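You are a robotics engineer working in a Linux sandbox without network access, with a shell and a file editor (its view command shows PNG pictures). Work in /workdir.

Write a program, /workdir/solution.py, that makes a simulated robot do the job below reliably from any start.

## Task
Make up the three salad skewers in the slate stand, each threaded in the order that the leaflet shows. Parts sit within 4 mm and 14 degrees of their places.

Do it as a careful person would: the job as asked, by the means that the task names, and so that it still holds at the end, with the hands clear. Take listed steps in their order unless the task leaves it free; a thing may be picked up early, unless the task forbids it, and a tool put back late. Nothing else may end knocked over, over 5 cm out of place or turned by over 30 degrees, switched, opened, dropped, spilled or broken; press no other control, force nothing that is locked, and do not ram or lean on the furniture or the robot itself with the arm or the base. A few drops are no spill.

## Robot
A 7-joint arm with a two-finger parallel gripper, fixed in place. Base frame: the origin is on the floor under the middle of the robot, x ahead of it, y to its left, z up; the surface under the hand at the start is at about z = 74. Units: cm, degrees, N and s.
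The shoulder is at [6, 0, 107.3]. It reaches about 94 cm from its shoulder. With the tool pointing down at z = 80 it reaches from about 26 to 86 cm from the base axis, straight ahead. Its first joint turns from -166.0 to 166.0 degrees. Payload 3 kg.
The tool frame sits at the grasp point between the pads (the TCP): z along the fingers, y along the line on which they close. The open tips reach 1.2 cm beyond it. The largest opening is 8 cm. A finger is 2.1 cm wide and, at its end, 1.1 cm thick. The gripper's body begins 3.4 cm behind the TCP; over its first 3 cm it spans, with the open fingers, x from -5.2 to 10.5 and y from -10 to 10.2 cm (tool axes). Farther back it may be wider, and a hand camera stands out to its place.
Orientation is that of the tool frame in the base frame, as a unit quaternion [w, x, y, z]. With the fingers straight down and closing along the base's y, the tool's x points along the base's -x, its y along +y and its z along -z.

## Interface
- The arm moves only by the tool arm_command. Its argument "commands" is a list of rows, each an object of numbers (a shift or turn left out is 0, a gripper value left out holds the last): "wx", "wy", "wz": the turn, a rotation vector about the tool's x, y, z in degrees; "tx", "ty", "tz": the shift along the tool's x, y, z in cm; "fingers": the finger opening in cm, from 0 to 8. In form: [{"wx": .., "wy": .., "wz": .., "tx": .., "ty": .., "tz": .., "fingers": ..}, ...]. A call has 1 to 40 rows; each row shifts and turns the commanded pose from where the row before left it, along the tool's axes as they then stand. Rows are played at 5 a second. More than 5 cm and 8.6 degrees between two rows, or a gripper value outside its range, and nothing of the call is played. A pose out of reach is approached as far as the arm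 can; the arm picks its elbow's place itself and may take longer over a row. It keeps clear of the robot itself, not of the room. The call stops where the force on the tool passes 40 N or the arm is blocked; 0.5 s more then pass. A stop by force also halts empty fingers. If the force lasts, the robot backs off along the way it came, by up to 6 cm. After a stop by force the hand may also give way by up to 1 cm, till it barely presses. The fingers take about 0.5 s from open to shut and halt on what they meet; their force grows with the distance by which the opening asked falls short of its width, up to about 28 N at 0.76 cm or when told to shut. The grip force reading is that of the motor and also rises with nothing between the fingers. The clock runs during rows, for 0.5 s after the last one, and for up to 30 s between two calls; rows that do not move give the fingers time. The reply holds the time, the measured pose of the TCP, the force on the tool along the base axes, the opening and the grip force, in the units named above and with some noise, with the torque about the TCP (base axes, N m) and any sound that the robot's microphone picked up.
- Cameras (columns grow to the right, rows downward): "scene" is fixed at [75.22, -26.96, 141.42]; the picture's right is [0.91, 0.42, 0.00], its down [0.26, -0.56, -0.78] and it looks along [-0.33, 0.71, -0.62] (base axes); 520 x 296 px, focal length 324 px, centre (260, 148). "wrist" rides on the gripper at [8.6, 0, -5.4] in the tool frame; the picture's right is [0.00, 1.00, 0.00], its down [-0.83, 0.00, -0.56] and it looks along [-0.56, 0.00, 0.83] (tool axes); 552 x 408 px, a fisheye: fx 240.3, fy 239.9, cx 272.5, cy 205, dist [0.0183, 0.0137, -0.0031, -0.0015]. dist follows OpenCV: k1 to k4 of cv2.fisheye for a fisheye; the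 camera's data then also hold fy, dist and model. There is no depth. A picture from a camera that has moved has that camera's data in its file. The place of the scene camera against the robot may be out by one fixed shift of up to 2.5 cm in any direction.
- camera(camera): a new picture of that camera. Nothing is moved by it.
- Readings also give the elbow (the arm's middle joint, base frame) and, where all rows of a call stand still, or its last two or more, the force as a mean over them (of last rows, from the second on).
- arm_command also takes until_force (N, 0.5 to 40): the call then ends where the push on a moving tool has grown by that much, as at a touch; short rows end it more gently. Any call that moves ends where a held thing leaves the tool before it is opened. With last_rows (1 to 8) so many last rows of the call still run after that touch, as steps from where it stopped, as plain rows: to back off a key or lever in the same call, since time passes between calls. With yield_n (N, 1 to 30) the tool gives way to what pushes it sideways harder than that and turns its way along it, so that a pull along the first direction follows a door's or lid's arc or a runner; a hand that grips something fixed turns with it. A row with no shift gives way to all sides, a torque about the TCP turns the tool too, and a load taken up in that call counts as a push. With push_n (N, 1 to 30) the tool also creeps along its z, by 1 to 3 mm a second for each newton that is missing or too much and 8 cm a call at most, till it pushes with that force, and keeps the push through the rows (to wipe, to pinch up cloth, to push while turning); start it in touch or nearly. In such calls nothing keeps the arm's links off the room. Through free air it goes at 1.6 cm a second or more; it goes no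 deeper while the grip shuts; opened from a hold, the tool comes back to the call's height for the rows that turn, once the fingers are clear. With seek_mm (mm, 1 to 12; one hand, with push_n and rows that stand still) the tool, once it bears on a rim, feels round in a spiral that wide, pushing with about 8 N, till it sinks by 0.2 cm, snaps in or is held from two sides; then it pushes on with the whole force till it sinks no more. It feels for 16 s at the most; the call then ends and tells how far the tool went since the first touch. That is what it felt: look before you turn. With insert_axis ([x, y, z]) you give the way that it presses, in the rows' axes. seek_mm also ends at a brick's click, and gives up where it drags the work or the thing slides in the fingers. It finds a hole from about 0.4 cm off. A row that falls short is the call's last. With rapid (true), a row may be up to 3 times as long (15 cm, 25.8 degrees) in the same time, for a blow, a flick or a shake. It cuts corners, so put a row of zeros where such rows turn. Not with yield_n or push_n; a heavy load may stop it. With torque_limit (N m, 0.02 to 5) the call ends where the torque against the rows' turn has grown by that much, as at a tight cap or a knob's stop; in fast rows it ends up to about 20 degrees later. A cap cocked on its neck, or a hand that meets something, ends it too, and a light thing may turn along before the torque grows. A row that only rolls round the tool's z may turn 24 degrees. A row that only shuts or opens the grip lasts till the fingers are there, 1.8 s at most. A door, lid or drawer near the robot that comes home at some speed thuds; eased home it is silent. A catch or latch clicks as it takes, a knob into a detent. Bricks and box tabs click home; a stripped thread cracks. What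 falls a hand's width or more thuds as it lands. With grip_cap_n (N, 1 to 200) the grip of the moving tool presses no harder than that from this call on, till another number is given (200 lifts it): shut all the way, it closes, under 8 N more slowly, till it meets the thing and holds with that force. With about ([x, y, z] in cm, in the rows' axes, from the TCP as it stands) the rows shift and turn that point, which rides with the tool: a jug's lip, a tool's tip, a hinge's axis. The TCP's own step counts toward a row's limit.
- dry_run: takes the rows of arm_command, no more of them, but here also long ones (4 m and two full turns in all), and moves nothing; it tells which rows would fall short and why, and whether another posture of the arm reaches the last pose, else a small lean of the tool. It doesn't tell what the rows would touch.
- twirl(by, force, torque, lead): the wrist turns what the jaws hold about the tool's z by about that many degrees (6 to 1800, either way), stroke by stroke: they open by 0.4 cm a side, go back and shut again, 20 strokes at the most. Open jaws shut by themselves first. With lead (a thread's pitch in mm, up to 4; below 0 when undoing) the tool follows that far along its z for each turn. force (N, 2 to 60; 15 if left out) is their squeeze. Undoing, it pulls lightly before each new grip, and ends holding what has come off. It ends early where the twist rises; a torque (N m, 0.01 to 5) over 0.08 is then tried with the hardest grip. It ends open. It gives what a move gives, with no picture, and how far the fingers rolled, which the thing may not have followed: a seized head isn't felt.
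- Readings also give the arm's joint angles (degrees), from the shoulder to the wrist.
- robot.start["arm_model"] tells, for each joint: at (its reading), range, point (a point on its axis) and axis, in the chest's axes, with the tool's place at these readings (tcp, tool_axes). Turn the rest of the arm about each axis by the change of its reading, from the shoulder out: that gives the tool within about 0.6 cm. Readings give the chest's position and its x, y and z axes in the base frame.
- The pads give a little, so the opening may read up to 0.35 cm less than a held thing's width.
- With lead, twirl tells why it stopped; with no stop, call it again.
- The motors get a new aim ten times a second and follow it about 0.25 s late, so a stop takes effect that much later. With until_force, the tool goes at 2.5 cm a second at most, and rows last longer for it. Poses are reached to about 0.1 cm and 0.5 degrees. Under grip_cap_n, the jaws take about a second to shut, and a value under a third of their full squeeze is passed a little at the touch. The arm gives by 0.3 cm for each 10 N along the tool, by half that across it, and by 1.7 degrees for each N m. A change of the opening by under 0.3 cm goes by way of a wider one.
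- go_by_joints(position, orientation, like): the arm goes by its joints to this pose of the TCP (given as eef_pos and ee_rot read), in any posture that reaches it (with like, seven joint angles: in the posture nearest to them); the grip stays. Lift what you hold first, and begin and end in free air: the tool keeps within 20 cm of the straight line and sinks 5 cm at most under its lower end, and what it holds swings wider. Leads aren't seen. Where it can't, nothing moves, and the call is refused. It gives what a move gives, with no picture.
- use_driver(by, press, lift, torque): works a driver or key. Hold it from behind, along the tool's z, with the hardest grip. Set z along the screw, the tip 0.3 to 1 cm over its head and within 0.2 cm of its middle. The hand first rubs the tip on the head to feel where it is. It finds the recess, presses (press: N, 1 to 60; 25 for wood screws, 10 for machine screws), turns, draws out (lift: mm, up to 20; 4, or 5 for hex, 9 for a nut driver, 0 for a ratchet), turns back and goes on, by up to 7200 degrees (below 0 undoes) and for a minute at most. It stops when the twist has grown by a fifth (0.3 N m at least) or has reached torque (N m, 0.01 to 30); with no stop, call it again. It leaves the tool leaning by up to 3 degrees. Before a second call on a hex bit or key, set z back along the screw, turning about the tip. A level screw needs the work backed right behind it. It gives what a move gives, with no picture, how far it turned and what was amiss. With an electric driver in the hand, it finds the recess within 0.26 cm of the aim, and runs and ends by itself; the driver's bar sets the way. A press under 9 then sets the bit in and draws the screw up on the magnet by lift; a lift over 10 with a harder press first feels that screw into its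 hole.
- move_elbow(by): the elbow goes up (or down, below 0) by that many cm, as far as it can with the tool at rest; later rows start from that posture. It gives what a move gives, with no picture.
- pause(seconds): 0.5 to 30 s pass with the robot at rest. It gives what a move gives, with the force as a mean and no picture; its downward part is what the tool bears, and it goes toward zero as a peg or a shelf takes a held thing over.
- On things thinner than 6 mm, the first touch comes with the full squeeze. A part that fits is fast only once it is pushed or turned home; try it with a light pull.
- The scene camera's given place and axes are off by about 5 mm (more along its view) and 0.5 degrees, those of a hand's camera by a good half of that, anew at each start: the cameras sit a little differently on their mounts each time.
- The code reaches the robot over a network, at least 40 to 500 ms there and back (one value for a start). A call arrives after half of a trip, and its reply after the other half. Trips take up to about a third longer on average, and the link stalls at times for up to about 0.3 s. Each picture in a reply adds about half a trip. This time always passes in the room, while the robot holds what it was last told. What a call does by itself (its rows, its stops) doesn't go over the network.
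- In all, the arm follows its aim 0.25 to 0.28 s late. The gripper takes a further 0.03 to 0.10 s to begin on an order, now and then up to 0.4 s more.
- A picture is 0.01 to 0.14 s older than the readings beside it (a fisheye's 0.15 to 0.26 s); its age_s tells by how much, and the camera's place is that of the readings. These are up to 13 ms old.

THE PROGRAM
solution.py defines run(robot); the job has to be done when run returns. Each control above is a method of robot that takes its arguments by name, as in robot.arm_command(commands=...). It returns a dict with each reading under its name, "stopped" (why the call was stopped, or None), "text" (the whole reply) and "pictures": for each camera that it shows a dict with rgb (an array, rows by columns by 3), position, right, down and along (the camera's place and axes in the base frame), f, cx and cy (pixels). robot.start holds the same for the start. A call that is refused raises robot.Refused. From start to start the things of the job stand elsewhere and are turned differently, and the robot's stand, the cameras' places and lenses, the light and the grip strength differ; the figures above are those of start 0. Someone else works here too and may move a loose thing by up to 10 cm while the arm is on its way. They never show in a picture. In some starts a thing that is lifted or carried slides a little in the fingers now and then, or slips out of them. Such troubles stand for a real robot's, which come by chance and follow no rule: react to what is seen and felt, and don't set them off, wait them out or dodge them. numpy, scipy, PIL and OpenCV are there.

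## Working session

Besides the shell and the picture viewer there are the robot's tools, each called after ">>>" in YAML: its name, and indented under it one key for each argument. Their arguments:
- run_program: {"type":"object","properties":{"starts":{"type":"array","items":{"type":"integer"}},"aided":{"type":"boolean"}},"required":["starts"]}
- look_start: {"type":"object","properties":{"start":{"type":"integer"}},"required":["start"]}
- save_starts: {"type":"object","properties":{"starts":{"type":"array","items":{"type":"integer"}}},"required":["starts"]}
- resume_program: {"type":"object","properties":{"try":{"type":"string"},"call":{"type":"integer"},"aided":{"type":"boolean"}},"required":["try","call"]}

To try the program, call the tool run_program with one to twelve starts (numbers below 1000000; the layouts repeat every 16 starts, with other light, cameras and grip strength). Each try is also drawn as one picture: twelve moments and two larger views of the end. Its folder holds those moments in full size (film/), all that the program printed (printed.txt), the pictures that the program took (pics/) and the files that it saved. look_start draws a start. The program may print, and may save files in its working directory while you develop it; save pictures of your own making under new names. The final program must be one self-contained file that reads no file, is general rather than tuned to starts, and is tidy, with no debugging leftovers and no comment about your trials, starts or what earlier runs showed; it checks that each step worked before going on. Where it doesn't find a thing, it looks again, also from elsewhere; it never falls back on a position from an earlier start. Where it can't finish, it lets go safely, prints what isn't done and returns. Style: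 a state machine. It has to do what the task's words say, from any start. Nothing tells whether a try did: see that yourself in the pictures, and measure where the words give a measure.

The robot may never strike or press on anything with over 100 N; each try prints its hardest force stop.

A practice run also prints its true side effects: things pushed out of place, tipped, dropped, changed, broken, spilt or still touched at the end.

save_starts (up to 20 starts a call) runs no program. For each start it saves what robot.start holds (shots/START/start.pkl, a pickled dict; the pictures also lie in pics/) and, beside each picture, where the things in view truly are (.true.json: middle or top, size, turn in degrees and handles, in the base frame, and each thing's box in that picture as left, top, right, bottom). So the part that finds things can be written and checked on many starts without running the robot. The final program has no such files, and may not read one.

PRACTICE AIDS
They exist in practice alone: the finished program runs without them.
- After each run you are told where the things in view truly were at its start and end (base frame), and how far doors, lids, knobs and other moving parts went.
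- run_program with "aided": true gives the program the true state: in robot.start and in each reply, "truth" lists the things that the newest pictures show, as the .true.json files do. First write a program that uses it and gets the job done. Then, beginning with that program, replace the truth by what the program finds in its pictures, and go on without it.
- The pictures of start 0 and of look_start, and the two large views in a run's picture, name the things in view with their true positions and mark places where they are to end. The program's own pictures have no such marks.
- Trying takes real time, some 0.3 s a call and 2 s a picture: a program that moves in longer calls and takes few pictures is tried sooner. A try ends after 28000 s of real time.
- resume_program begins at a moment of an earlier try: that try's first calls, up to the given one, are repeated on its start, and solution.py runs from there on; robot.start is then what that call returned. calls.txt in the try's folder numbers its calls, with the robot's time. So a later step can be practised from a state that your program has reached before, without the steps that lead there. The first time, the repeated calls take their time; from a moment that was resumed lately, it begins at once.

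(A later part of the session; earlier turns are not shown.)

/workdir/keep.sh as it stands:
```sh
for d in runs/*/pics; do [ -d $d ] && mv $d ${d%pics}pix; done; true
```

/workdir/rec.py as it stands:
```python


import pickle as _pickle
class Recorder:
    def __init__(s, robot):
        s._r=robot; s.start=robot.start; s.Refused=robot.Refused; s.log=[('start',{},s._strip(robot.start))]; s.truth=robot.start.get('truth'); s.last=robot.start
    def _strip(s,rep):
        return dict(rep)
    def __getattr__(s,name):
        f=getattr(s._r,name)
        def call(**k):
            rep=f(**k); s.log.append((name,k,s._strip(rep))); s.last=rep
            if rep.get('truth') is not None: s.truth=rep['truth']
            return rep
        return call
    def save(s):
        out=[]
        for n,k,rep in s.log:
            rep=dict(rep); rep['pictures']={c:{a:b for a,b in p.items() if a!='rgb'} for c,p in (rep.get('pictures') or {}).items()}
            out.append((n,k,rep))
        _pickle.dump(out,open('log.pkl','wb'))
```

>>> run_program:
  starts: [604,605,606,607,608,609,610,611,612,617,618,619]
  aided: true

```text
start 604: the program ran to its end; ended at 261 s after 144 calls; force stops 0; side effects: none; picture: runs/052_start604/film.png
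truly, at the start (base frame, cm): steel skewer middle [18.6, 69.8, 82.5], turned 53.0 degrees; steel skewer middle [21.3, 73.4, 82.5], turned 53.0 degrees; steel skewer middle [24.0, 77.0, 82.5], turned 53.0 degrees; cucumber chunk middle [50.2, 44.1, 75.9], turned 37.0 degrees; cheese cube middle [68.1, 40.7, 75.0], turned 72.0 degrees; cherry tomato middle [32.0, 27.2, 75.1], turned 124.0 degrees; carrot chunk middle [43.8, 60.0, 74.6], turned -34.0 degrees; black olive middle [45.2, 15.5, 75.0], turned -67.0 degrees; carrot chunk middle [63.9, 19.4, 75.8], turned 151.0 degrees; cherry tomato middle [56.4, 19.9, 76.3], turned 9.0 degrees; cucumber chunk middle [72.8, 26.6, 75.9], turned -75.0 degrees; black olive middle [45.6, 53.4, 75.0], turned 75.0 degrees; cheese cube middle [27.3, 41.2, 75.0], turned -105.0 degrees; cheese cube middle [64.7, 38.4, 76.2], turned 150.0 degrees; black olive middle [73.0, 34.6, 75.0], turned 158.0 degrees; carrot chunk middle [44.9, 38.7, 75.8], turned 51.0 degrees
truly, at the end (base frame, cm): steel skewer middle [22.7, 55.1, 82.5], turned -45.0 degrees; steel skewer middle [21.3, 73.4, 82.5], turned 53.0 degrees; steel skewer middle [24.0, 77.0, 82.5], turned 53.0 degrees; cucumber chunk middle [50.2, 44.1, 75.9], turned 37.0 degrees; cheese cube middle [68.1, 40.7, 75.0], turned 72.0 degrees; cherry tomato middle [32.0, 27.2, 75.1], turned 124.0 degrees; carrot chunk middle [43.8, 60.0, 74.6], turned -34.0 degrees; black olive middle [45.2, 15.5, 75.0], turned -67.0 degrees; carrot chunk middle [63.9, 19.4, 75.8], turned 151.0 degrees; cherry tomato middle [56.4, 19.9, 76.3], turned 9.0 degrees; cucumber chunk middle [72.8, 26.6, 75.9], turned -75.0 degrees; black olive middle [45.6, 53.4, 75.0], turned 75.0 degrees; cheese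 cube middle [27.3, 41.2, 75.0], turned -105.0 degrees; cheese cube middle [64.7, 38.4, 76.2], turned 150.0 degrees; black olive middle [73.0, 34.6, 75.0], turned 158.0 degrees; carrot chunk middle [44.9, 38.7, 75.8], turned 51.0 degrees
[66] plant_skewer: a move was stopped: injected slip 1
PLANTED

start 605: the program ran to its end; ended at 297 s after 156 calls; force stops 0; side effects: none; picture: runs/052_start605/film.png
truly, at the start (base frame, cm): steel skewer middle [16.5, 70.0, 82.5], turned 58.0 degrees; steel skewer middle [18.9, 73.8, 82.5], turned 58.0 degrees; steel skewer middle [21.3, 77.6, 82.5], turned 58.0 degrees; cucumber chunk middle [30.3, 36.2, 74.7], turned -151.0 degrees; cheese cube middle [43.2, 44.1, 76.2], turned -135.0 degrees; cherry tomato middle [53.9, 29.7, 76.3], turned 132.0 degrees; carrot chunk middle [26.0, 65.7, 74.6], turned 71.0 degrees; black olive middle [42.9, 55.8, 75.0], turned -59.0 degrees; carrot chunk middle [67.4, 47.9, 74.6], turned 104.0 degrees; cherry tomato middle [53.5, 21.8, 76.3], turned -160.0 degrees; cucumber chunk middle [73.2, 37.3, 74.7], turned -26.0 degrees; black olive middle [51.6, 9.2, 75.0], turned 10.0 degrees; cheese cube middle [63.5, 32.8, 76.2], turned 151.0 degrees; cheese cube middle [70.0, 43.3, 75.0], turned 111.0 degrees; black olive middle [48.0, 24.3, 76.2], turned 35.0 degrees; carrot chunk middle [41.7, 49.4, 74.6], turned 111.0 degrees
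truly, at the end (base frame, cm): steel skewer middle [24.7, 53.0, 82.5], turned -45.0 degrees; steel skewer middle [18.9, 73.8, 82.5], turned 58.0 degrees; steel skewer middle [21.3, 77.6, 82.5], turned 58.0 degrees; cucumber chunk middle [30.3, 36.2, 74.7], turned -151.0 degrees; cheese cube middle [43.2, 44.1, 76.2], turned -135.0 degrees; cherry tomato middle [53.9, 29.7, 76.3], turned 132.0 degrees; carrot chunk middle [26.0, 65.7, 74.6], turned 71.0 degrees; black olive middle [42.9, 55.8, 75.0], turned -59.0 degrees; carrot chunk middle [67.4, 47.9, 74.6], turned 104.0 degrees; cherry tomato middle [53.5, 21.8, 76.3], turned -160.0 degrees; cucumber chunk middle [73.2, 37.3, 74.7], turned -26.0 degrees; black olive middle [51.6, 9.2, 75.0], turned 10.0 degrees; cheese cube middle [63.5, 32.8, 76.2], turned 151.0 degrees; cheese cube middle [70.0, 43.3, 75.0], turned 111.0 degrees; black olive middle [48.0, 24.3, 76.2], turned 35.0 degrees; carrot chunk middle [41.7, 49.4, 74.6], turned 111.0 degrees
[71] plant_skewer: a move was stopped: injected slip 1
PLANTED

start 606: the program ran to its end; ended at 612 s after 348 calls; force stops 0; side effects: skewer is still touched; picture: runs/052_start606/film.png
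truly, at the start (base frame, cm): steel skewer middle [48.3, 56.7, 82.5], turned 13.0 degrees; steel skewer middle [52.7, 57.7, 82.5], turned 13.0 degrees; steel skewer middle [57.1, 58.7, 82.5], turned 13.0 degrees; cucumber chunk middle [64.7, 12.9, 75.9], turned 95.0 degrees; cheese cube middle [62.0, -6.6, 76.2], turned 19.0 degrees; cherry tomato middle [41.8, 3.8, 75.1], turned -37.0 degrees; carrot chunk middle [70.8, 26.3, 74.6], turned 25.0 degrees; black olive middle [57.0, -12.8, 76.2], turned 2.0 degrees; carrot chunk middle [48.8, 9.8, 75.8], turned -2.0 degrees; cherry tomato middle [68.7, -18.0, 75.3], turned -130.0 degrees; cucumber chunk middle [79.3, -5.2, 74.7], turned 13.0 degrees; black olive middle [78.6, 5.3, 75.0], turned -25.0 degrees; cheese cube middle [69.9, 19.3, 75.0], turned 8.0 degrees; cheese cube middle [67.3, -3.0, 76.2], turned -89.0 degrees; black olive middle [44.3, 18.2, 75.0], turned -3.0 degrees; carrot chunk middle [49.2, 18.7, 75.2], turned 6.0 degrees
truly, at the end (base frame, cm): steel skewer middle [55.0, 43.0, 82.5], turned -90.0 degrees; steel skewer middle [55.3, 27.0, 87.8], turned -90.0 degrees; steel skewer middle [57.1, 58.7, 82.5], turned 13.0 degrees; cheese cube middle [62.0, -6.6, 76.2], turned 18.0 degrees; cherry tomato middle [41.8, 3.8, 75.1], turned -37.0 degrees; carrot chunk middle [70.8, 26.3, 74.6], turned 25.0 degrees; carrot chunk middle [48.8, 9.8, 75.8], turned -2.0 degrees; cherry tomato middle [68.7, -18.0, 75.3], turned -130.0 degrees; cheese cube middle [69.9, 19.3, 75.0], turned 8.0 degrees; cheese cube middle [67.3, -3.0, 76.2], turned -89.0 degrees; black olive middle [44.3, 18.2, 75.0], turned -3.0 degrees; carrot chunk middle [49.2, 18.7, 75.2], turned 6.0 degrees; cucumber chunk middle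 [42.4, -13.5, 74.7], turned -168.0 degrees; slate stand middle [55.0, 35.0, 75.7], turned -90.0 degrees; white garnish board middle [59.5, 2.0, 74.6], turned -90.0 degrees; white skewer holder middle [52.7, 57.7, 75.7], turned 13.0 degrees
[107] plant_skewer: a move was stopped: injected slip 1
[164] replant_skewer: a move was stopped: stopped in row 24: the held thing left the tool; the c 2
GAVE UP

start 607: the program ran to its end; ended at 427 s after 224 calls; force stops 0; side effects: none; picture: runs/052_start607/film.png
truly, at the start (base frame, cm): steel skewer middle [0.0, 69.8, 82.5], turned 15.0 degrees; steel skewer middle [4.3, 71.0, 82.5], turned 15.0 degrees; steel skewer middle [8.7, 72.1, 82.5], turned 15.0 degrees; cucumber chunk middle [32.0, 44.6, 74.7], turned -169.0 degrees; cheese cube middle [44.1, 31.7, 76.2], turned 157.0 degrees; cherry tomato middle [58.8, 40.9, 75.1], turned 44.0 degrees; carrot chunk middle [20.6, 71.0, 74.6], turned 7.0 degrees; black olive middle [4.0, 42.9, 75.0], turned 99.0 degrees; carrot chunk middle [18.1, 35.1, 74.6], turned -76.0 degrees; cherry tomato middle [55.2, 13.5, 75.2], turned -148.0 degrees; cucumber chunk middle [51.3, 27.3, 75.9], turned -137.0 degrees; black olive middle [10.0, 40.7, 75.0], turned 2.0 degrees; cheese cube middle [62.6, 32.0, 75.0], turned 23.0 degrees; cheese cube middle [19.7, 25.7, 75.0], turned 36.0 degrees; black olive middle [33.9, 34.5, 76.2], turned -39.0 degrees; carrot chunk middle [34.8, 9.5, 74.6], turned -139.0 degrees
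truly, at the end (base frame, cm): steel skewer middle [8.5, 55.2, 82.5], turned -45.0 degrees; steel skewer middle [19.8, 43.9, 82.5], turned -45.0 degrees; steel skewer middle [8.7, 72.1, 82.5], turned 15.0 degrees; cucumber chunk middle [32.0, 44.6, 74.7], turned -169.0 degrees; cheese cube middle [44.1, 31.7, 76.2], turned 157.0 degrees; cherry tomato middle [58.8, 40.9, 75.1], turned 44.0 degrees; carrot chunk middle [20.6, 71.0, 74.6], turned 7.0 degrees; black olive middle [4.0, 42.9, 75.0], turned 99.0 degrees; carrot chunk middle [18.1, 35.1, 74.6], turned -76.0 degrees; cherry tomato middle [55.2, 13.5, 75.2], turned -148.0 degrees; cucumber chunk middle [51.3, 27.3, 75.9], turned -137.0 degrees; black olive middle [10.0, 40.7, 75.0], turned 2.0 degrees; cheese cube middle [62.6, 32.0, 75.0], turned 23.0 degrees; cheese cube middle [19.7, 25.7, 75.0], turned 36.0 degrees; black olive middle [33.9, 34.5, 76.2], turned -39.0 degrees; carrot chunk middle [34.8, 9.5, 74.6], turned -139.0 degrees
[127] plant_skewer: a move was stopped: injected slip 1
PLANTED

start 608: the program ran to its end; ended at 329 s after 197 calls; force stops 0; side effects: none; picture: runs/052_start608/film.png
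truly, at the start (base frame, cm): steel skewer middle [12.4, 61.1, 82.5], turned 69.0 degrees; steel skewer middle [14.0, 65.3, 82.5], turned 69.0 degrees; steel skewer middle [15.6, 69.5, 82.5], turned 69.0 degrees; cucumber chunk middle [55.6, 50.1, 75.9], turned -80.0 degrees; cheese cube middle [79.0, 36.8, 75.0], turned 164.0 degrees; cherry tomato middle [54.7, 39.3, 76.3], turned -171.0 degrees; carrot chunk middle [50.8, 14.7, 74.6], turned -68.0 degrees; black olive middle [49.4, 41.1, 76.2], turned -125.0 degrees; carrot chunk middle [63.3, 12.8, 74.6], turned -3.0 degrees; cherry tomato middle [45.6, 34.4, 76.3], turned -79.0 degrees; cucumber chunk middle [72.0, 48.1, 74.7], turned 110.0 degrees; black olive middle [42.9, 24.3, 75.0], turned 155.0 degrees; cheese cube middle [41.9, 54.2, 75.0], turned 12.0 degrees; cheese cube middle [55.9, 18.4, 76.2], turned -35.0 degrees; black olive middle [55.9, 27.8, 76.2], turned 175.0 degrees; carrot chunk middle [39.3, 28.4, 75.2], turned -42.0 degrees
truly, at the end (base frame, cm): steel skewer middle [26.2, 58.6, 82.5], turned 135.0 degrees; steel skewer middle [31.8, 53.1, 82.5], turned -45.0 degrees; steel skewer middle [37.5, 47.4, 82.5], turned -45.0 degrees; cucumber chunk middle [55.6, 50.1, 75.9], turned -80.0 degrees; cheese cube middle [79.0, 36.8, 75.0], turned 164.0 degrees; cherry tomato middle [54.7, 39.3, 76.3], turned -171.0 degrees; carrot chunk middle [50.8, 14.7, 74.6], turned -68.0 degrees; black olive middle [49.4, 41.1, 76.2], turned -125.0 degrees; carrot chunk middle [63.3, 12.8, 74.6], turned -3.0 degrees; cherry tomato middle [45.6, 34.4, 76.3], turned -79.0 degrees; cucumber chunk middle [72.0, 48.1, 74.7], turned 110.0 degrees; black olive middle [42.9, 24.3, 75.0], turned 155.0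 degrees; cheese cube middle [41.9, 54.2, 75.0], turned 12.0 degrees; cheese cube middle [55.9, 18.4, 76.2], turned -35.0 degrees; black olive middle [55.9, 27.8, 76.2], turned 175.0 degrees; carrot chunk middle [39.3, 28.4, 75.2], turned -42.0 degrees
[112] plant_skewer: a move was stopped: injected slip 1
PLANTED

start 609: the program ran to its end; ended at 369 s after 207 calls; force stops 0; side effects: none; picture: runs/052_start609/film.png
truly, at the start (base frame, cm): steel skewer middle [1.0, 75.4, 82.5], turned 64.0 degrees; steel skewer middle [2.9, 79.5, 82.5], turned 64.0 degrees; steel skewer middle [4.9, 83.5, 82.5], turned 64.0 degrees; cucumber chunk middle [33.2, 63.7, 74.7], turned 146.0 degrees; cheese cube middle [28.7, 38.7, 75.0], turned 171.0 degrees; cherry tomato middle [50.3, 40.0, 76.3], turned 110.0 degrees; carrot chunk middle [33.5, 75.4, 74.6], turned -33.0 degrees; black olive middle [41.1, 27.6, 75.0], turned -70.0 degrees; carrot chunk middle [43.5, 40.9, 75.8], turned 8.0 degrees; cherry tomato middle [40.0, 56.3, 76.3], turned -42.0 degrees; cucumber chunk middle [35.6, 42.0, 75.9], turned 125.0 degrees; black olive middle [61.1, 38.6, 76.2], turned 155.0 degrees; cheese cube middle [64.0, 51.3, 75.0], turned 92.0 degrees; cheese cube middle [57.5, 48.7, 76.2], turned -30.0 degrees; black olive middle [49.0, 58.1, 76.2], turned 115.0 degrees; carrot chunk middle [61.9, 46.7, 75.8], turned 177.0 degrees
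truly, at the end (base frame, cm): steel skewer middle [15.6, 69.3, 82.5], turned 135.0 degrees; steel skewer middle [21.2, 63.6, 82.5], turned 135.0 degrees; steel skewer middle [26.8, 58.0, 82.5], turned -44.0 degrees; cucumber chunk middle [33.2, 63.7, 74.7], turned 146.0 degrees; cheese cube middle [28.7, 38.7, 75.0], turned 171.0 degrees; cherry tomato middle [50.3, 40.0, 76.3], turned 110.0 degrees; carrot chunk middle [33.5, 75.4, 74.6], turned -33.0 degrees; black olive middle [41.1, 27.6, 75.0], turned -70.0 degrees; carrot chunk middle [43.5, 40.9, 75.8], turned 8.0 degrees; cherry tomato middle [40.0, 56.3, 76.3], turned -42.0 degrees; cucumber chunk middle [35.6, 42.0, 75.9], turned 125.0 degrees; black olive middle [61.1, 38.6, 76.2], turned 155.0 degrees; cheese cube middle [64.0, 51.3, 75.0], turned 92.0 degrees; cheese cube middle [57.5, 48.7, 76.2], turned -30.0 degrees; black olive middle [49.0, 58.1, 76.2], turned 115.0 degrees; carrot chunk middle [61.9, 46.7, 75.8], turned 177.0 degrees
[130] plant_skewer: a move was stopped: injected slip 1
PLANTED

start 610: the program ran to its end; ended at 302 s after 149 calls; force stops 0; side effects: none; picture: runs/052_start610/film.png
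truly, at the start (base frame, cm): steel skewer middle [9.5, 71.8, 82.5], turned 11.0 degrees; steel skewer middle [13.9, 72.6, 82.5], turned 11.0 degrees; steel skewer middle [18.3, 73.5, 82.5], turned 11.0 degrees; cucumber chunk middle [54.9, 16.1, 75.9], turned 70.0 degrees; cheese cube middle [45.5, 53.5, 75.0], turned -128.0 degrees; cherry tomato middle [75.1, 35.8, 75.1], turned -163.0 degrees; carrot chunk middle [23.3, 67.8, 74.6], turned -1.0 degrees; black olive middle [14.7, 48.5, 75.0], turned 75.0 degrees; carrot chunk middle [50.9, 44.4, 75.8], turned -163.0 degrees; cherry tomato middle [37.3, 55.6, 75.1], turned 167.0 degrees; cucumber chunk middle [35.3, 33.2, 75.9], turned -160.0 degrees; black olive middle [60.2, 44.8, 76.2], turned -57.0 degrees; cheese cube middle [65.1, 33.1, 76.2], turned -140.0 degrees; cheese cube middle [43.2, 49.3, 75.0], turned 173.0 degrees; black olive middle [25.7, 32.5, 75.0], turned 118.0 degrees; carrot chunk middle [38.2, 23.4, 75.3], turned 126.0 degrees
truly, at the end (base frame, cm): steel skewer middle [30.4, 47.4, 82.5], turned -46.0 degrees; steel skewer middle [13.9, 72.7, 82.5], turned 11.0 degrees; steel skewer middle [18.3, 73.5, 82.5], turned 11.0 degrees; cucumber chunk middle [54.9, 16.1, 75.9], turned 70.0 degrees; cheese cube middle [45.5, 53.5, 75.0], turned -128.0 degrees; cherry tomato middle [75.1, 35.8, 75.1], turned -163.0 degrees; carrot chunk middle [23.3, 67.8, 74.6], turned -1.0 degrees; black olive middle [14.7, 48.5, 75.0], turned 75.0 degrees; carrot chunk middle [50.9, 44.4, 75.8], turned -163.0 degrees; cherry tomato middle [37.3, 55.6, 75.1], turned 167.0 degrees; cucumber chunk middle [35.3, 33.2, 75.9], turned -160.0 degrees; black olive middle [60.2, 44.8, 76.2], turned -57.0 degrees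; cheese cube middle [65.1, 33.1, 76.2], turned -140.0 degrees; cheese cube middle [43.2, 49.3, 75.0], turned 173.0 degrees; black olive middle [25.7, 32.5, 75.0], turned 118.0 degrees; carrot chunk middle [38.2, 23.4, 75.3], turned 126.0 degrees
[61] plant_skewer: a move was stopped: injected slip 1
PLANTED

start 611: the program ran to its end; ended at 362 s after 207 calls; force stops 0; side effects: none; picture: runs/052_start611/film.png
truly, at the start (base frame, cm): steel skewer middle [4.9, 76.8, 82.5], turned 42.0 degrees; steel skewer middle [8.3, 79.8, 82.5], turned 42.0 degrees; steel skewer middle [11.6, 82.8, 82.5], turned 42.0 degrees; cucumber chunk middle [65.1, 33.0, 75.9], turned 44.0 degrees; cheese cube middle [55.7, 48.9, 76.2], turned 134.0 degrees; cherry tomato middle [21.3, 53.0, 75.1], turned -166.0 degrees; black olive middle [41.4, 24.3, 75.0], turned 68.0 degrees; carrot chunk middle [53.4, 37.0, 75.8], turned 56.0 degrees; cherry tomato middle [40.7, 48.2, 76.3], turned -61.0 degrees; cucumber chunk middle [35.7, 42.8, 75.9], turned -146.0 degrees; black olive middle [37.1, 29.8, 75.0], turned -109.0 degrees; cheese cube middle [69.9, 34.3, 75.0], turned 98.0 degrees; cheese cube middle [49.2, 48.1, 76.2], turned -93.0 degrees; black olive middle [45.3, 32.2, 76.2], turned -177.0 degrees; carrot chunk middle [24.9, 46.4, 74.6], turned 104.0 degrees; cucumber chunk middle [55.1, 56.5, 75.9], turned 41.0 degrees
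truly, at the end (base frame, cm): steel skewer middle [19.1, 65.7, 82.5], turned -45.0 degrees; steel skewer middle [24.7, 60.1, 82.5], turned 134.0 degrees; steel skewer middle [30.4, 54.5, 82.5], turned -45.0 degrees; cucumber chunk middle [65.1, 33.0, 75.9], turned 44.0 degrees; cheese cube middle [55.7, 48.9, 76.2], turned 134.0 degrees; cherry tomato middle [21.3, 53.0, 75.1], turned -166.0 degrees; black olive middle [41.4, 24.3, 75.0], turned 68.0 degrees; carrot chunk middle [53.4, 37.0, 75.8], turned 56.0 degrees; cherry tomato middle [40.7, 48.2, 76.3], turned -61.0 degrees; cucumber chunk middle [35.7, 42.8, 75.9], turned -146.0 degrees; black olive middle [37.1, 29.8, 75.0], turned -109.0 degrees; cheese cube middle [69.9, 34.3, 75.0], turned 98.0 degrees; cheese cube middle [49.2, 48.1, 76.2], turned -93.0 degrees; black olive middle [45.3, 32.2, 76.2], turned -177.0 degrees; carrot chunk middle [24.9, 46.4, 74.6], turned 104.0 degrees; cucumber chunk middle [55.1, 56.5, 75.9], turned 41.0 degrees
[129] plant_skewer: a move was stopped: injected slip 1
PLANTED

start 612: the program ran to its end; ended at 347 s after 193 calls; force stops 0; side effects: none; picture: runs/052_start612/film.png
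truly, at the start (base frame, cm): steel skewer middle [-2.0, 71.3, 82.5], turned 77.0 degrees; steel skewer middle [-1.0, 75.7, 82.5], turned 77.0 degrees; steel skewer middle [0.1, 80.1, 82.5], turned 77.0 degrees; cucumber chunk middle [26.5, 54.9, 74.7], turned 20.0 degrees; cheese cube middle [24.3, 61.2, 75.0], turned -30.0 degrees; cherry tomato middle [23.9, 28.4, 75.2], turned 140.0 degrees; carrot chunk middle [45.5, 20.9, 75.8], turned 37.0 degrees; black olive middle [28.7, 60.1, 75.0], turned -140.0 degrees; carrot chunk middle [67.8, 46.2, 74.6], turned -83.0 degrees; cherry tomato middle [65.5, 28.7, 75.1], turned -127.0 degrees; cucumber chunk middle [36.1, 61.4, 74.7], turned -57.0 degrees; black olive middle [34.2, 50.4, 76.2], turned 152.0 degrees; cheese cube middle [48.7, 52.5, 75.0], turned 86.0 degrees; cheese cube middle [32.5, 20.9, 75.0], turned 2.0 degrees; black olive middle [36.3, 30.8, 76.2], turned -105.0 degrees; carrot chunk middle [33.8, 34.1, 75.8], turned 144.0 degrees
truly, at the end (base frame, cm): steel skewer middle [8.5, 62.2, 82.5], turned 133.0 degrees; steel skewer middle [19.8, 50.9, 82.5], turned -45.0 degrees; steel skewer middle [0.0, 80.1, 82.5], turned 76.0 degrees; cucumber chunk middle [26.5, 54.9, 74.7], turned 20.0 degrees; cheese cube middle [24.3, 61.2, 75.0], turned -30.0 degrees; cherry tomato middle [23.9, 28.4, 75.2], turned 140.0 degrees; carrot chunk middle [45.5, 20.9, 75.8], turned 37.0 degrees; black olive middle [28.7, 60.1, 75.0], turned -140.0 degrees; carrot chunk middle [67.8, 46.2, 74.6], turned -83.0 degrees; cherry tomato middle [65.5, 28.7, 75.1], turned -127.0 degrees; cucumber chunk middle [36.1, 61.4, 74.7], turned -57.0 degrees; black olive middle [34.2, 50.4, 76.2], turned 152.0 degrees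; cheese cube middle [48.7, 52.5, 75.0], turned 86.0 degrees; cheese cube middle [32.5, 20.9, 75.0], turned 2.0 degrees; black olive middle [36.3, 30.8, 76.2], turned -105.0 degrees; carrot chunk middle [33.8, 34.1, 75.8], turned 144.0 degrees
[94] plant_skewer: a move was stopped: stopped in row 17: the held thing left the tool; the com 1
[158] replant_skewer: a move was stopped: injected slip 2
PLANTED

start 617: the program ran to its end; ended at 499 s after 297 calls; force stops 2, the hardest at 40 N; side effects: none; picture: runs/052_start617/film.png
truly, at the start (base frame, cm): steel skewer middle [20.1, 72.0, 82.5], turned 40.0 degrees; steel skewer middle [23.5, 74.9, 82.5], turned 40.0 degrees; steel skewer middle [26.9, 77.8, 82.5], turned 40.0 degrees; cucumber chunk middle [51.0, 20.2, 75.9], turned 33.0 degrees; cheese cube middle [45.2, 50.8, 75.0], turned -145.0 degrees; cherry tomato middle [42.3, 60.1, 75.1], turned -59.0 degrees; carrot chunk middle [63.4, 27.9, 75.8], turned 105.0 degrees; black olive middle [54.9, 15.8, 76.2], turned 127.0 degrees; carrot chunk middle [69.8, 51.0, 74.6], turned 118.0 degrees; cherry tomato middle [57.8, 32.2, 76.3], turned 54.0 degrees; cucumber chunk middle [61.2, 17.7, 75.9], turned 87.0 degrees; black olive middle [54.9, 48.9, 76.2], turned 6.0 degrees; cheese cube middle [44.8, 22.3, 75.0], turned -112.0 degrees; cheese cube middle [80.7, 30.2, 75.0], turned 112.0 degrees; black olive middle [60.7, 46.0, 76.2], turned 171.0 degrees; carrot chunk middle [30.4, 42.1, 74.6], turned -9.0 degrees
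truly, at the end (base frame, cm): steel skewer middle [26.2, 58.7, 82.5], turned -45.0 degrees; steel skewer middle [37.5, 47.4, 82.5], turned 135.0 degrees; steel skewer middle [26.9, 77.8, 82.5], turned 40.0 degrees; cucumber chunk middle [51.0, 20.2, 75.9], turned 33.0 degrees; cheese cube middle [45.2, 50.8, 75.0], turned -145.0 degrees; cherry tomato middle [42.3, 60.1, 75.1], turned -59.0 degrees; carrot chunk middle [63.4, 27.9, 75.8], turned 105.0 degrees; black olive middle [54.9, 15.8, 76.2], turned 127.0 degrees; carrot chunk middle [69.8, 51.0, 74.6], turned 118.0 degrees; cherry tomato middle [57.8, 32.2, 76.3], turned 54.0 degrees; cucumber chunk middle [61.2, 17.7, 75.9], turned 87.0 degrees; black olive middle [54.9, 48.9, 76.2], turned 6.0 degrees; cheese cube middle [44.8, 22.3, 75.0], turned -112.0 degrees; cheese cube middle [80.7, 30.2, 75.0], turned 112.0 degrees; black olive middle [60.7, 46.0, 76.2], turned 171.0 degrees; carrot chunk middle [30.4, 42.1, 74.6], turned -9.0 degrees
[102] plant_skewer: a move was stopped: injected slip 1
[139] take_lying: the fingers missed the skewer 2
PLANTED

start 618: the program ran to its end; ended at 333 s after 191 calls; force stops 0; side effects: none; picture: runs/052_start618/film.png
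truly, at the start (base frame, cm): steel skewer middle [12.6, 69.0, 82.5], turned 73.0 degrees; steel skewer middle [14.0, 73.3, 82.5], turned 73.0 degrees; steel skewer middle [15.3, 77.6, 82.5], turned 73.0 degrees; cucumber chunk middle [31.6, 65.4, 74.7], turned -131.0 degrees; cheese cube middle [33.9, 39.5, 75.0], turned -29.0 degrees; cherry tomato middle [44.9, 54.8, 75.1], turned 118.0 degrees; carrot chunk middle [54.9, 25.3, 75.8], turned -112.0 degrees; black olive middle [52.3, 54.2, 74.9], turned 33.0 degrees; carrot chunk middle [22.2, 51.1, 74.6], turned 101.0 degrees; cherry tomato middle [55.9, 48.9, 76.3], turned 121.0 degrees; cucumber chunk middle [36.3, 60.8, 74.7], turned 116.0 degrees; black olive middle [60.1, 19.3, 76.2], turned 37.0 degrees; cheese cube middle [71.4, 38.0, 76.2], turned 119.0 degrees; cheese cube middle [72.9, 33.6, 76.2], turned 162.0 degrees; black olive middle [50.4, 23.0, 76.2], turned -60.0 degrees; carrot chunk middle [38.0, 35.6, 75.8], turned -111.0 degrees
truly, at the end (base frame, cm): steel skewer middle [22.7, 62.2, 82.5], turned -45.0 degrees; steel skewer middle [34.0, 50.9, 82.5], turned -45.0 degrees; steel skewer middle [15.3, 77.5, 82.5], turned 73.0 degrees; cucumber chunk middle [31.6, 65.4, 74.7], turned -131.0 degrees; cheese cube middle [33.9, 39.5, 75.0], turned -29.0 degrees; cherry tomato middle [44.9, 54.8, 75.1], turned 118.0 degrees; carrot chunk middle [54.9, 25.3, 75.8], turned -112.0 degrees; black olive middle [52.3, 54.2, 74.9], turned 33.0 degrees; carrot chunk middle [22.2, 51.1, 74.6], turned 101.0 degrees; cherry tomato middle [55.9, 48.9, 76.3], turned 121.0 degrees; cucumber chunk middle [36.3, 60.8, 74.7], turned 116.0 degrees; black olive middle [60.1, 19.3, 76.2], turned 37.0 degrees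; cheese cube middle [71.4, 38.0, 76.2], turned 119.0 degrees; cheese cube middle [72.9, 33.6, 76.2], turned 162.0 degrees; black olive middle [50.4, 23.0, 76.2], turned -60.0 degrees; carrot chunk middle [38.0, 35.6, 75.8], turned -111.0 degrees
[109] plant_skewer: a move was stopped: injected slip 1
PLANTED

start 619: the program ran to its end; ended at 545 s after 307 calls; force stops 0; side effects: none; picture: runs/052_start619/film.png
truly, at the start (base frame, cm): steel skewer middle [11.9, 69.3, 82.5], turned 79.0 degrees; steel skewer middle [12.7, 73.7, 82.5], turned 79.0 degrees; steel skewer middle [13.6, 78.1, 82.5], turned 79.0 degrees; cucumber chunk middle [43.9, 58.3, 74.7], turned -47.0 degrees; cheese cube middle [53.7, 52.3, 76.2], turned -137.0 degrees; cherry tomato middle [68.1, 20.3, 75.2], turned -85.0 degrees; carrot chunk middle [67.7, 30.1, 75.8], turned 178.0 degrees; black olive middle [55.0, 32.1, 76.2], turned 140.0 degrees; carrot chunk middle [59.5, 16.0, 74.6], turned 33.0 degrees; cherry tomato middle [50.4, 59.6, 75.1], turned 156.0 degrees; cucumber chunk middle [62.8, 43.0, 75.9], turned -136.0 degrees; black olive middle [78.3, 44.0, 75.0], turned -132.0 degrees; cheese cube middle [51.1, 48.4, 76.2], turned 50.0 degrees; cheese cube middle [60.3, 27.1, 76.2], turned -2.0 degrees; black olive middle [75.0, 33.7, 75.0], turned -116.0 degrees; carrot chunk middle [60.2, 54.4, 75.8], turned -40.0 degrees
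truly, at the end (base frame, cm): steel skewer middle [21.5, 60.7, 74.1], turned 26.0 degrees; steel skewer middle [26.1, 65.7, 82.5], turned 135.0 degrees; steel skewer middle [13.5, 78.1, 82.5], turned 78.0 degrees; cucumber chunk middle [43.9, 58.3, 74.7], turned -47.0 degrees; cheese cube middle [53.7, 52.3, 76.2], turned -137.0 degrees; cherry tomato middle [68.1, 20.3, 75.2], turned -85.0 degrees; carrot chunk middle [67.7, 30.1, 75.8], turned 178.0 degrees; black olive middle [55.0, 32.1, 76.2], turned 140.0 degrees; carrot chunk middle [59.5, 16.0, 74.6], turned 33.0 degrees; cherry tomato middle [50.4, 59.6, 75.1], turned 156.0 degrees; cucumber chunk middle [62.8, 43.0, 75.9], turned -136.0 degrees; cheese cube middle [51.1, 48.4, 76.2], turned 50.0 degrees; cheese cube middle [60.3, 27.1, 76.2], turned -2.0 degrees; carrot chunk middle [60.2, 54.4, 75.8], turned -40.0 degrees; cucumber chunk middle [49.7, 28.4, 75.9], turned 169.0 degrees; cherry tomato middle [51.4, 39.5, 76.3], turned -136.0 degrees
[66] plant_skewer: a move was stopped: injected slip 1
[92] take_lying: no free way for the arm 2
GAVE UP
```

```bash
cd /workdir; sh keep.sh; cp final_047.py solution.py; cp -r src src_052; for n in 617 606 619 612; do echo "== $n"; sed -n '/!!/,$p' runs/052_start$n/dbg.txt | grep -v "ring\|survey\|near\|skewer \[\|candidate" | cut -c1-140; done; grep -h "^\[.*\] \(hover\|feel\|slide\)" runs/052_start6{04,05,07,08,09,10,11,18}/dbg.txt | grep -A3 slide | grep -v "^--" | cut -c1-110
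```

```text
== 617
[102 p23] !! plant_skewer: a move was stopped: injected slip
[128 p31] close 0.60 [31.43 67.2  74.08] [ 0.91 -0.41 -0.01] [-0.41 -0.91  0.03]
[131 p31] pick [ 35.98  65.13  75.36 155.6   10.  ] 1.80 10.00 12.50
[138 p31] gap 0.00 [36.01 65.15 75.66]
[139 p31] !! take_lying: the fingers missed the skewer
[194 p48] close 0.58 [31.27 66.17 74.04] [ 0.94 -0.35 -0.02] [-0.35 -0.91 -0.23]
[196 p48] pick [ 35.95  64.41  75.43 -20.58 -15.  ] 1.80 -15.00 12.50
[202 p48] gap 0.00 [35.93 64.4  75.7 ]
[203 p48] !! take_lying: the fingers missed the skewer
[229 p56] close 0.59 [30.38 65.37 74.04] [ 0.96 -0.27  0.01] [-0.22 -0.74  0.64]
[231 p56] pick [ 35.2   64.02  75.43 164.36  15.  ] 1.80 15.00 12.50
[235 p56] gap 0.15 [35.21 64.03 75.45]
[238 p56] lay [ 75.24  22.91  76.63 119.8   14.75]
[252 p59] close 0.53 [73.78 25.62 75.29] [ 0.49 -0.87 -0.  ] [-0.87 -0.49  0.03]
[255 p59] pick [ 75.75  22.14  75.74 -60.46 -40.  ] 1.80 nan 11.50
[257 p59] gap 0.17 [75.81 22.14 75.6 ]
[263 p59] slide 1.97
[268 p60] hover 49.86 [37.46 47.31 90.97] [([37.5, 47.3, 91.0], 136.0, 0, 15.0)] -45.00
[277 p60] feel 0.00 0.00 0.00 0.16 2.39
[287 p60] feel 0.15 0.00 0.00 2.30 2.39
[297 p62] planted 2
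== 606
[107 p23] !! plant_skewer: a move was stopped: injected slip
[133 p31] close 0.59 [47.14 45.19 74.09] [-0.77 -0.64  0.  ] [ 0.64 -0.77 -0.03]
[136 p31] pick [44.84 43.27 75.2  39.78  0.  ] 1.80 0.00 10.50
[140 p31] gap 0.16 [44.95 43.35 75.2 ]
[143 p31] lay [ 50.96 -14.88  76.4   74.75   0.  ]
[156 p34] close 0.69 [ 51.78 -12.41  75.29] [-0.27 -0.96 -0.  ] [-0.96  0.27  0.04]
[159 p34] pick [  50.71  -16.26   75.74 -105.59  -45.  ] 1.80 nan 11.50
[161 p34] gap 0.16 [ 50.73 -16.3   75.58]
[164 p34] !! replant_skewer: a move was stopped: stopped in row 24: the held thing left the tool; the commanded pose is now the measured one
[190 p42] close 0.57 [47.5  -0.88 75.96] [ 0.96 -0.12  0.24] [-0.07 -0.97 -0.21]
[193 p42] pick [49.43 -1.12 76.43 -6.99  0.  ] 1.80 -13.68 9.50
[199 p42] gap 0.25 [49.45 -1.1  76.39]
[202 p42] lay [ 49.57 -14.09  76.61 -90.35 -13.68]
[215 p45] close 0.65 [ 49.81 -11.69  75.21] [ 0.   -1.   -0.02] [-0.96 -0.01  0.27]
[218 p45] pick [ 49.82 -15.69  75.74 -89.9  -45.  ] 1.80 nan 11.50
[220 p45] gap 0.19 [ 49.87 -15.77  75.59]
[226 p45] slide 0.04
[230 p46] hover 45.21 [55.09 27.08 90.85] [([54.9, 27.1, 90.9], -91.0, 2, 15.0)] -90.20
[234 p46] feel 0.00 0.00 0.00 -0.10 2.34
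[240 p46] feel 0.15 0.00 0.00 0.04 2.34
[244 p46] feel -0.15 0.00 0.00 0.06 2.34
[248 p46] feel 0.00 0.14 0.00 0.03 2.34
[255 p46] feel 0.00 -0.14 0.00 -0.04 2.34
[259 p46] feel 0.00 0.00 0.00 0.04 2.34
[263 p46] feel 0.15 0.14 0.00 -0.08 2.34
[273 p46] feel 0.15 -0.14 0.00 0.01 2.34
[280 p46] feel -0.15 0.14 0.00 0.02 2.34
[287 p46] feel -0.15 -0.14 0.00 0.00 2.34
[293 p46] feel 0.30 0.00 0.00 0.03 2.34
[302 p46] feel -0.30 0.00 0.00 -0.05 2.34
[310 p46] feel 0.00 0.28 0.00 -0.11 2.34
[315 p46] feel 0.00 -0.28 0.00 -0.09 2.34
[320 p46] feel 0.00 0.00 10.00 -0.13 2.34
[325 p46] feel 0.00 0.00 -10.00 -0.05 2.34
[332 p46] feel 0.00 0.00 20.00 -0.10 2.34
[336 p46] feel 0.00 0.00 -20.00 -0.12 2.34
[341 p46] feel 0.45 0.00 0.00 -0.08 2.34
== 619
[66 p18] !! plant_skewer: a move was stopped: injected slip
[92 p26] close 0.58 [21.47 60.58 73.99] [ 0.44 -0.9  -0.  ] [-0.9  -0.44  0.03]
[92 p26] !! take_lying: no free way for the arm
[146 p43] close 0.51 [21.48 60.48 74.01] [ 0.45 -0.89  0.  ] [-0.89 -0.45  0.03]
[146 p43] !! take_lying: no free way for the arm
[172 p51] close 0.54 [21.46 60.6  74.06] [ 0.44 -0.9  -0.  ] [-0.9  -0.44  0.03]
[172 p51] !! take_lying: no free way for the arm
[236 p66] slide -0.02
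[243 p67] feel 0.00 0.00 0.00 2.40 2.41
[251 p69] planted 0
[275 p77] close 0.55 [21.39 60.7  74.03] [ 0.44 -0.9   0.01] [-0.9  -0.44  0.03]
[275 p77] !! take_lying: no free way for the arm
[301 p85] close 0.54 [21.41 60.7  74.02] [ 0.45 -0.9   0.01] [-0.89 -0.45  0.03]
[301 p85] !! take_lying: no free way for the arm
== 612
[94 p23] !! plant_skewer: a move was stopped: stopped in row 17: the held thing left the tool; the commanded pose is now the measured one
[120 p31] close 0.54 [ 4.06 65.3  77.19] [ 0.21 -0.91  0.37] [-0.98 -0.22  0.01]
[123 p31] pick [  3.64  67.12  76.75 102.91 -20.  ] 1.00 1.45 5.60
[125 p31] gap 0.18 [ 3.58 67.18 76.28]
[128 p31] lay [ 49.26  27.9   76.42 134.85   1.34]
[141 p34] close 0.57 [50.23 27.36 75.33] [ 0.7  -0.71  0.  ] [-0.71 -0.7   0.04]
[144 p34] pick [ 53.04  24.51  75.74 -45.43 -45.  ] 1.80 nan 11.50
[146 p34] gap 0.14 [53.09 24.67 75.58]
[152 p34] slide -0.33
[158 p34] INJECT 2 [19.95 51.07 91.32]
[158 p34] !! replant_skewer: a move was stopped: injected slip
[186 p42] close 0.41 [19.73 50.97 82.9 ] [ 0.01 -0.    1.  ] [ 0.24 -0.97 -0.  ]
[193 p44] planted 2
[127 p29] slide -0.23
[132 p30] hover 44.93 [22.7  55.14 90.9 ] [([22.7, 55.2, 91.0], -45.0, 0, 15.0)] -45.30
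[136 p30] feel 0.00 0.00 0.00 2.39 2.33
[136 p30] slide -0.18
[140 p31] hover 45.28 [24.75 52.88 90.81] [([24.8, 52.9, 90.9], -46.0, 0, 15.0)] -45.07
[148 p31] feel 0.00 0.00 0.00 2.37 2.34
[92 p20] feel 0.00 0.00 0.00 2.37 2.35
[194 p35] slide 0.06
[199 p36] hover 44.82 [19.88 43.84 90.79] [([19.8, 43.8, 90.8], -46.0, 0, 15.0)] -44.83
[206 p36] feel 0.00 0.00 0.00 0.06 2.35
[212 p36] feel 0.15 0.00 0.00 -0.04 2.35
[174 p39] slide 0.14
[179 p40] hover 50.13 [37.55 47.34 90.87] [([37.5, 47.4, 90.9], -45.0, 0, 15.0)] -44.96
[188 p40] feel 0.00 0.00 0.00 2.39 2.39
[65 p19] feel 0.00 0.00 0.00 2.39 2.38
[190 p39] slide -0.19
[195 p40] hover 39.92 [26.91 58.02 90.86] [([26.9, 58.0, 90.9], -44.0, 0, 15.0)] -44.95
[198 p40] feel 0.00 0.00 0.00 2.42 2.38
[122 p29] slide -0.29
[126 p30] hover 45.03 [30.41 47.45 90.74] [([30.4, 47.5, 90.9], -44.0, 0, 15.0)] -45.12
[129 p30] feel 0.00 0.00 0.00 0.04 2.30
[140 p30] feel 0.15 0.00 0.00 1.62 2.30
[190 p39] slide -0.31
[195 p40] hover 44.97 [30.36 54.52 90.84] [([30.4, 54.5, 90.9], -44.0, 0, 15.0)] -44.87
[198 p40] feel 0.00 0.00 0.00 2.33 2.38
[69 p19] feel 0.00 0.00 0.00 -0.11 2.38
[169 p34] slide -0.26
[174 p35] hover 44.91 [33.82 50.77 90.88] [([33.8, 50.8, 90.9], -44.0, 0, 15.0)] -45.13
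[183 p35] feel 0.00 0.00 0.00 2.41 2.38
```

```bash
cd /workdir; ls; cat mkfinal.sh keep.sh mk.sh; wc -l src/*.py; md5sum solution.py final_047.py; ls runs | tail -15
```

```text
cache.pkl
cache.py
cal0.py
collect.py
dbg.py
dev.py
e1.py
e2.py
e3.py
e4.py
e5.py
e6.py
e7.py
e8.py
e9.py
ed.py
final_045.py
final_047.py
geo.py
inject.py
inject2.py
inject3.py
inject3a.py
inject4.py
inject4a.py
inject4b.py
keep.sh
lay
leaf_all.py
lib0.py
mk.sh
mkfinal.sh
mock.py
mock_a.txt
mock_b.txt
pics
rec.py
rect.py
runs
shots
solution.py
src
src_015
src_033
src_035
src_040
src_041
src_044
src_045
src_047
src_049b
src_050
src_051
src_052
start0
t1.py
t10.py
t100.py
t101.py
t102.py
t11.py
t12.py
t13.py
t14.py
t15.py
t16.py
t17.py
t18.py
t19.py
t2.py
t20.py
t21.py
t22.py
t23.py
t24.py
t25.py
t26.py
t27.py
t28.py
t29.py
t3.py
t30.py
t31.py
t32.py
t33.py
t34.py
t35.py
t36.py
t37.py
t38.py
t39.py
t4.py
t40.py
t41.py
t42.py
t43.py
t44.py
t45.py
t46.py
t47.py
t48.py
t49.py
t5.py
t50.py
t51.py
t52.py
t53.py
t54.py
t55.py
t56.py
t57.py
t58.py
t59.py
t6.py
t60.py
t61.py
t62.py
t63.py
t64.py
t65.py
t66.py
t67.py
t68.py
t69.py
t7.py
t70.py
t71.py
t72.py
t73.py
t74.py
t75.py
t76.py
t77.py
t78.py
t79.py
t8.py
t80.py
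t81.py
t82.py
t83.py
t84.py
t85.py
t86.py
t87.py
t88.py
t88x.py
t89.py
t9.py
t90.py
t91.py
t92.py
t93.py
t94.py
t95.py
t96.py
t97.py
t98.py
t99.py
t99c.py
tile.py
v
cat src/*.py | grep -v '^ *LOG(' > solution.py
for d in runs/*/pics; do [ -d $d ] && mv $d ${d%pics}pix; done; true
cat src/*.py rec.py "$@" > solution.py
   288 src/a_base.py
   108 src/b_stand.py
   119 src/c_survey.py
   347 src/d_fine.py
   156 src/d_lost.py
   258 src/e_arm.py
   360 src/f_plan.py
   611 src/g_job.py
  2247 total
87277ab5749d11eb2bbbd0d2372b1749  solution.py
87277ab5749d11eb2bbbd0d2372b1749  final_047.py
051_start601
051_start602
051_start603
052_start604
052_start605
052_start606
052_start607
052_start608
052_start609
052_start610
052_start611
052_start612
052_start617
052_start618
052_start619
```

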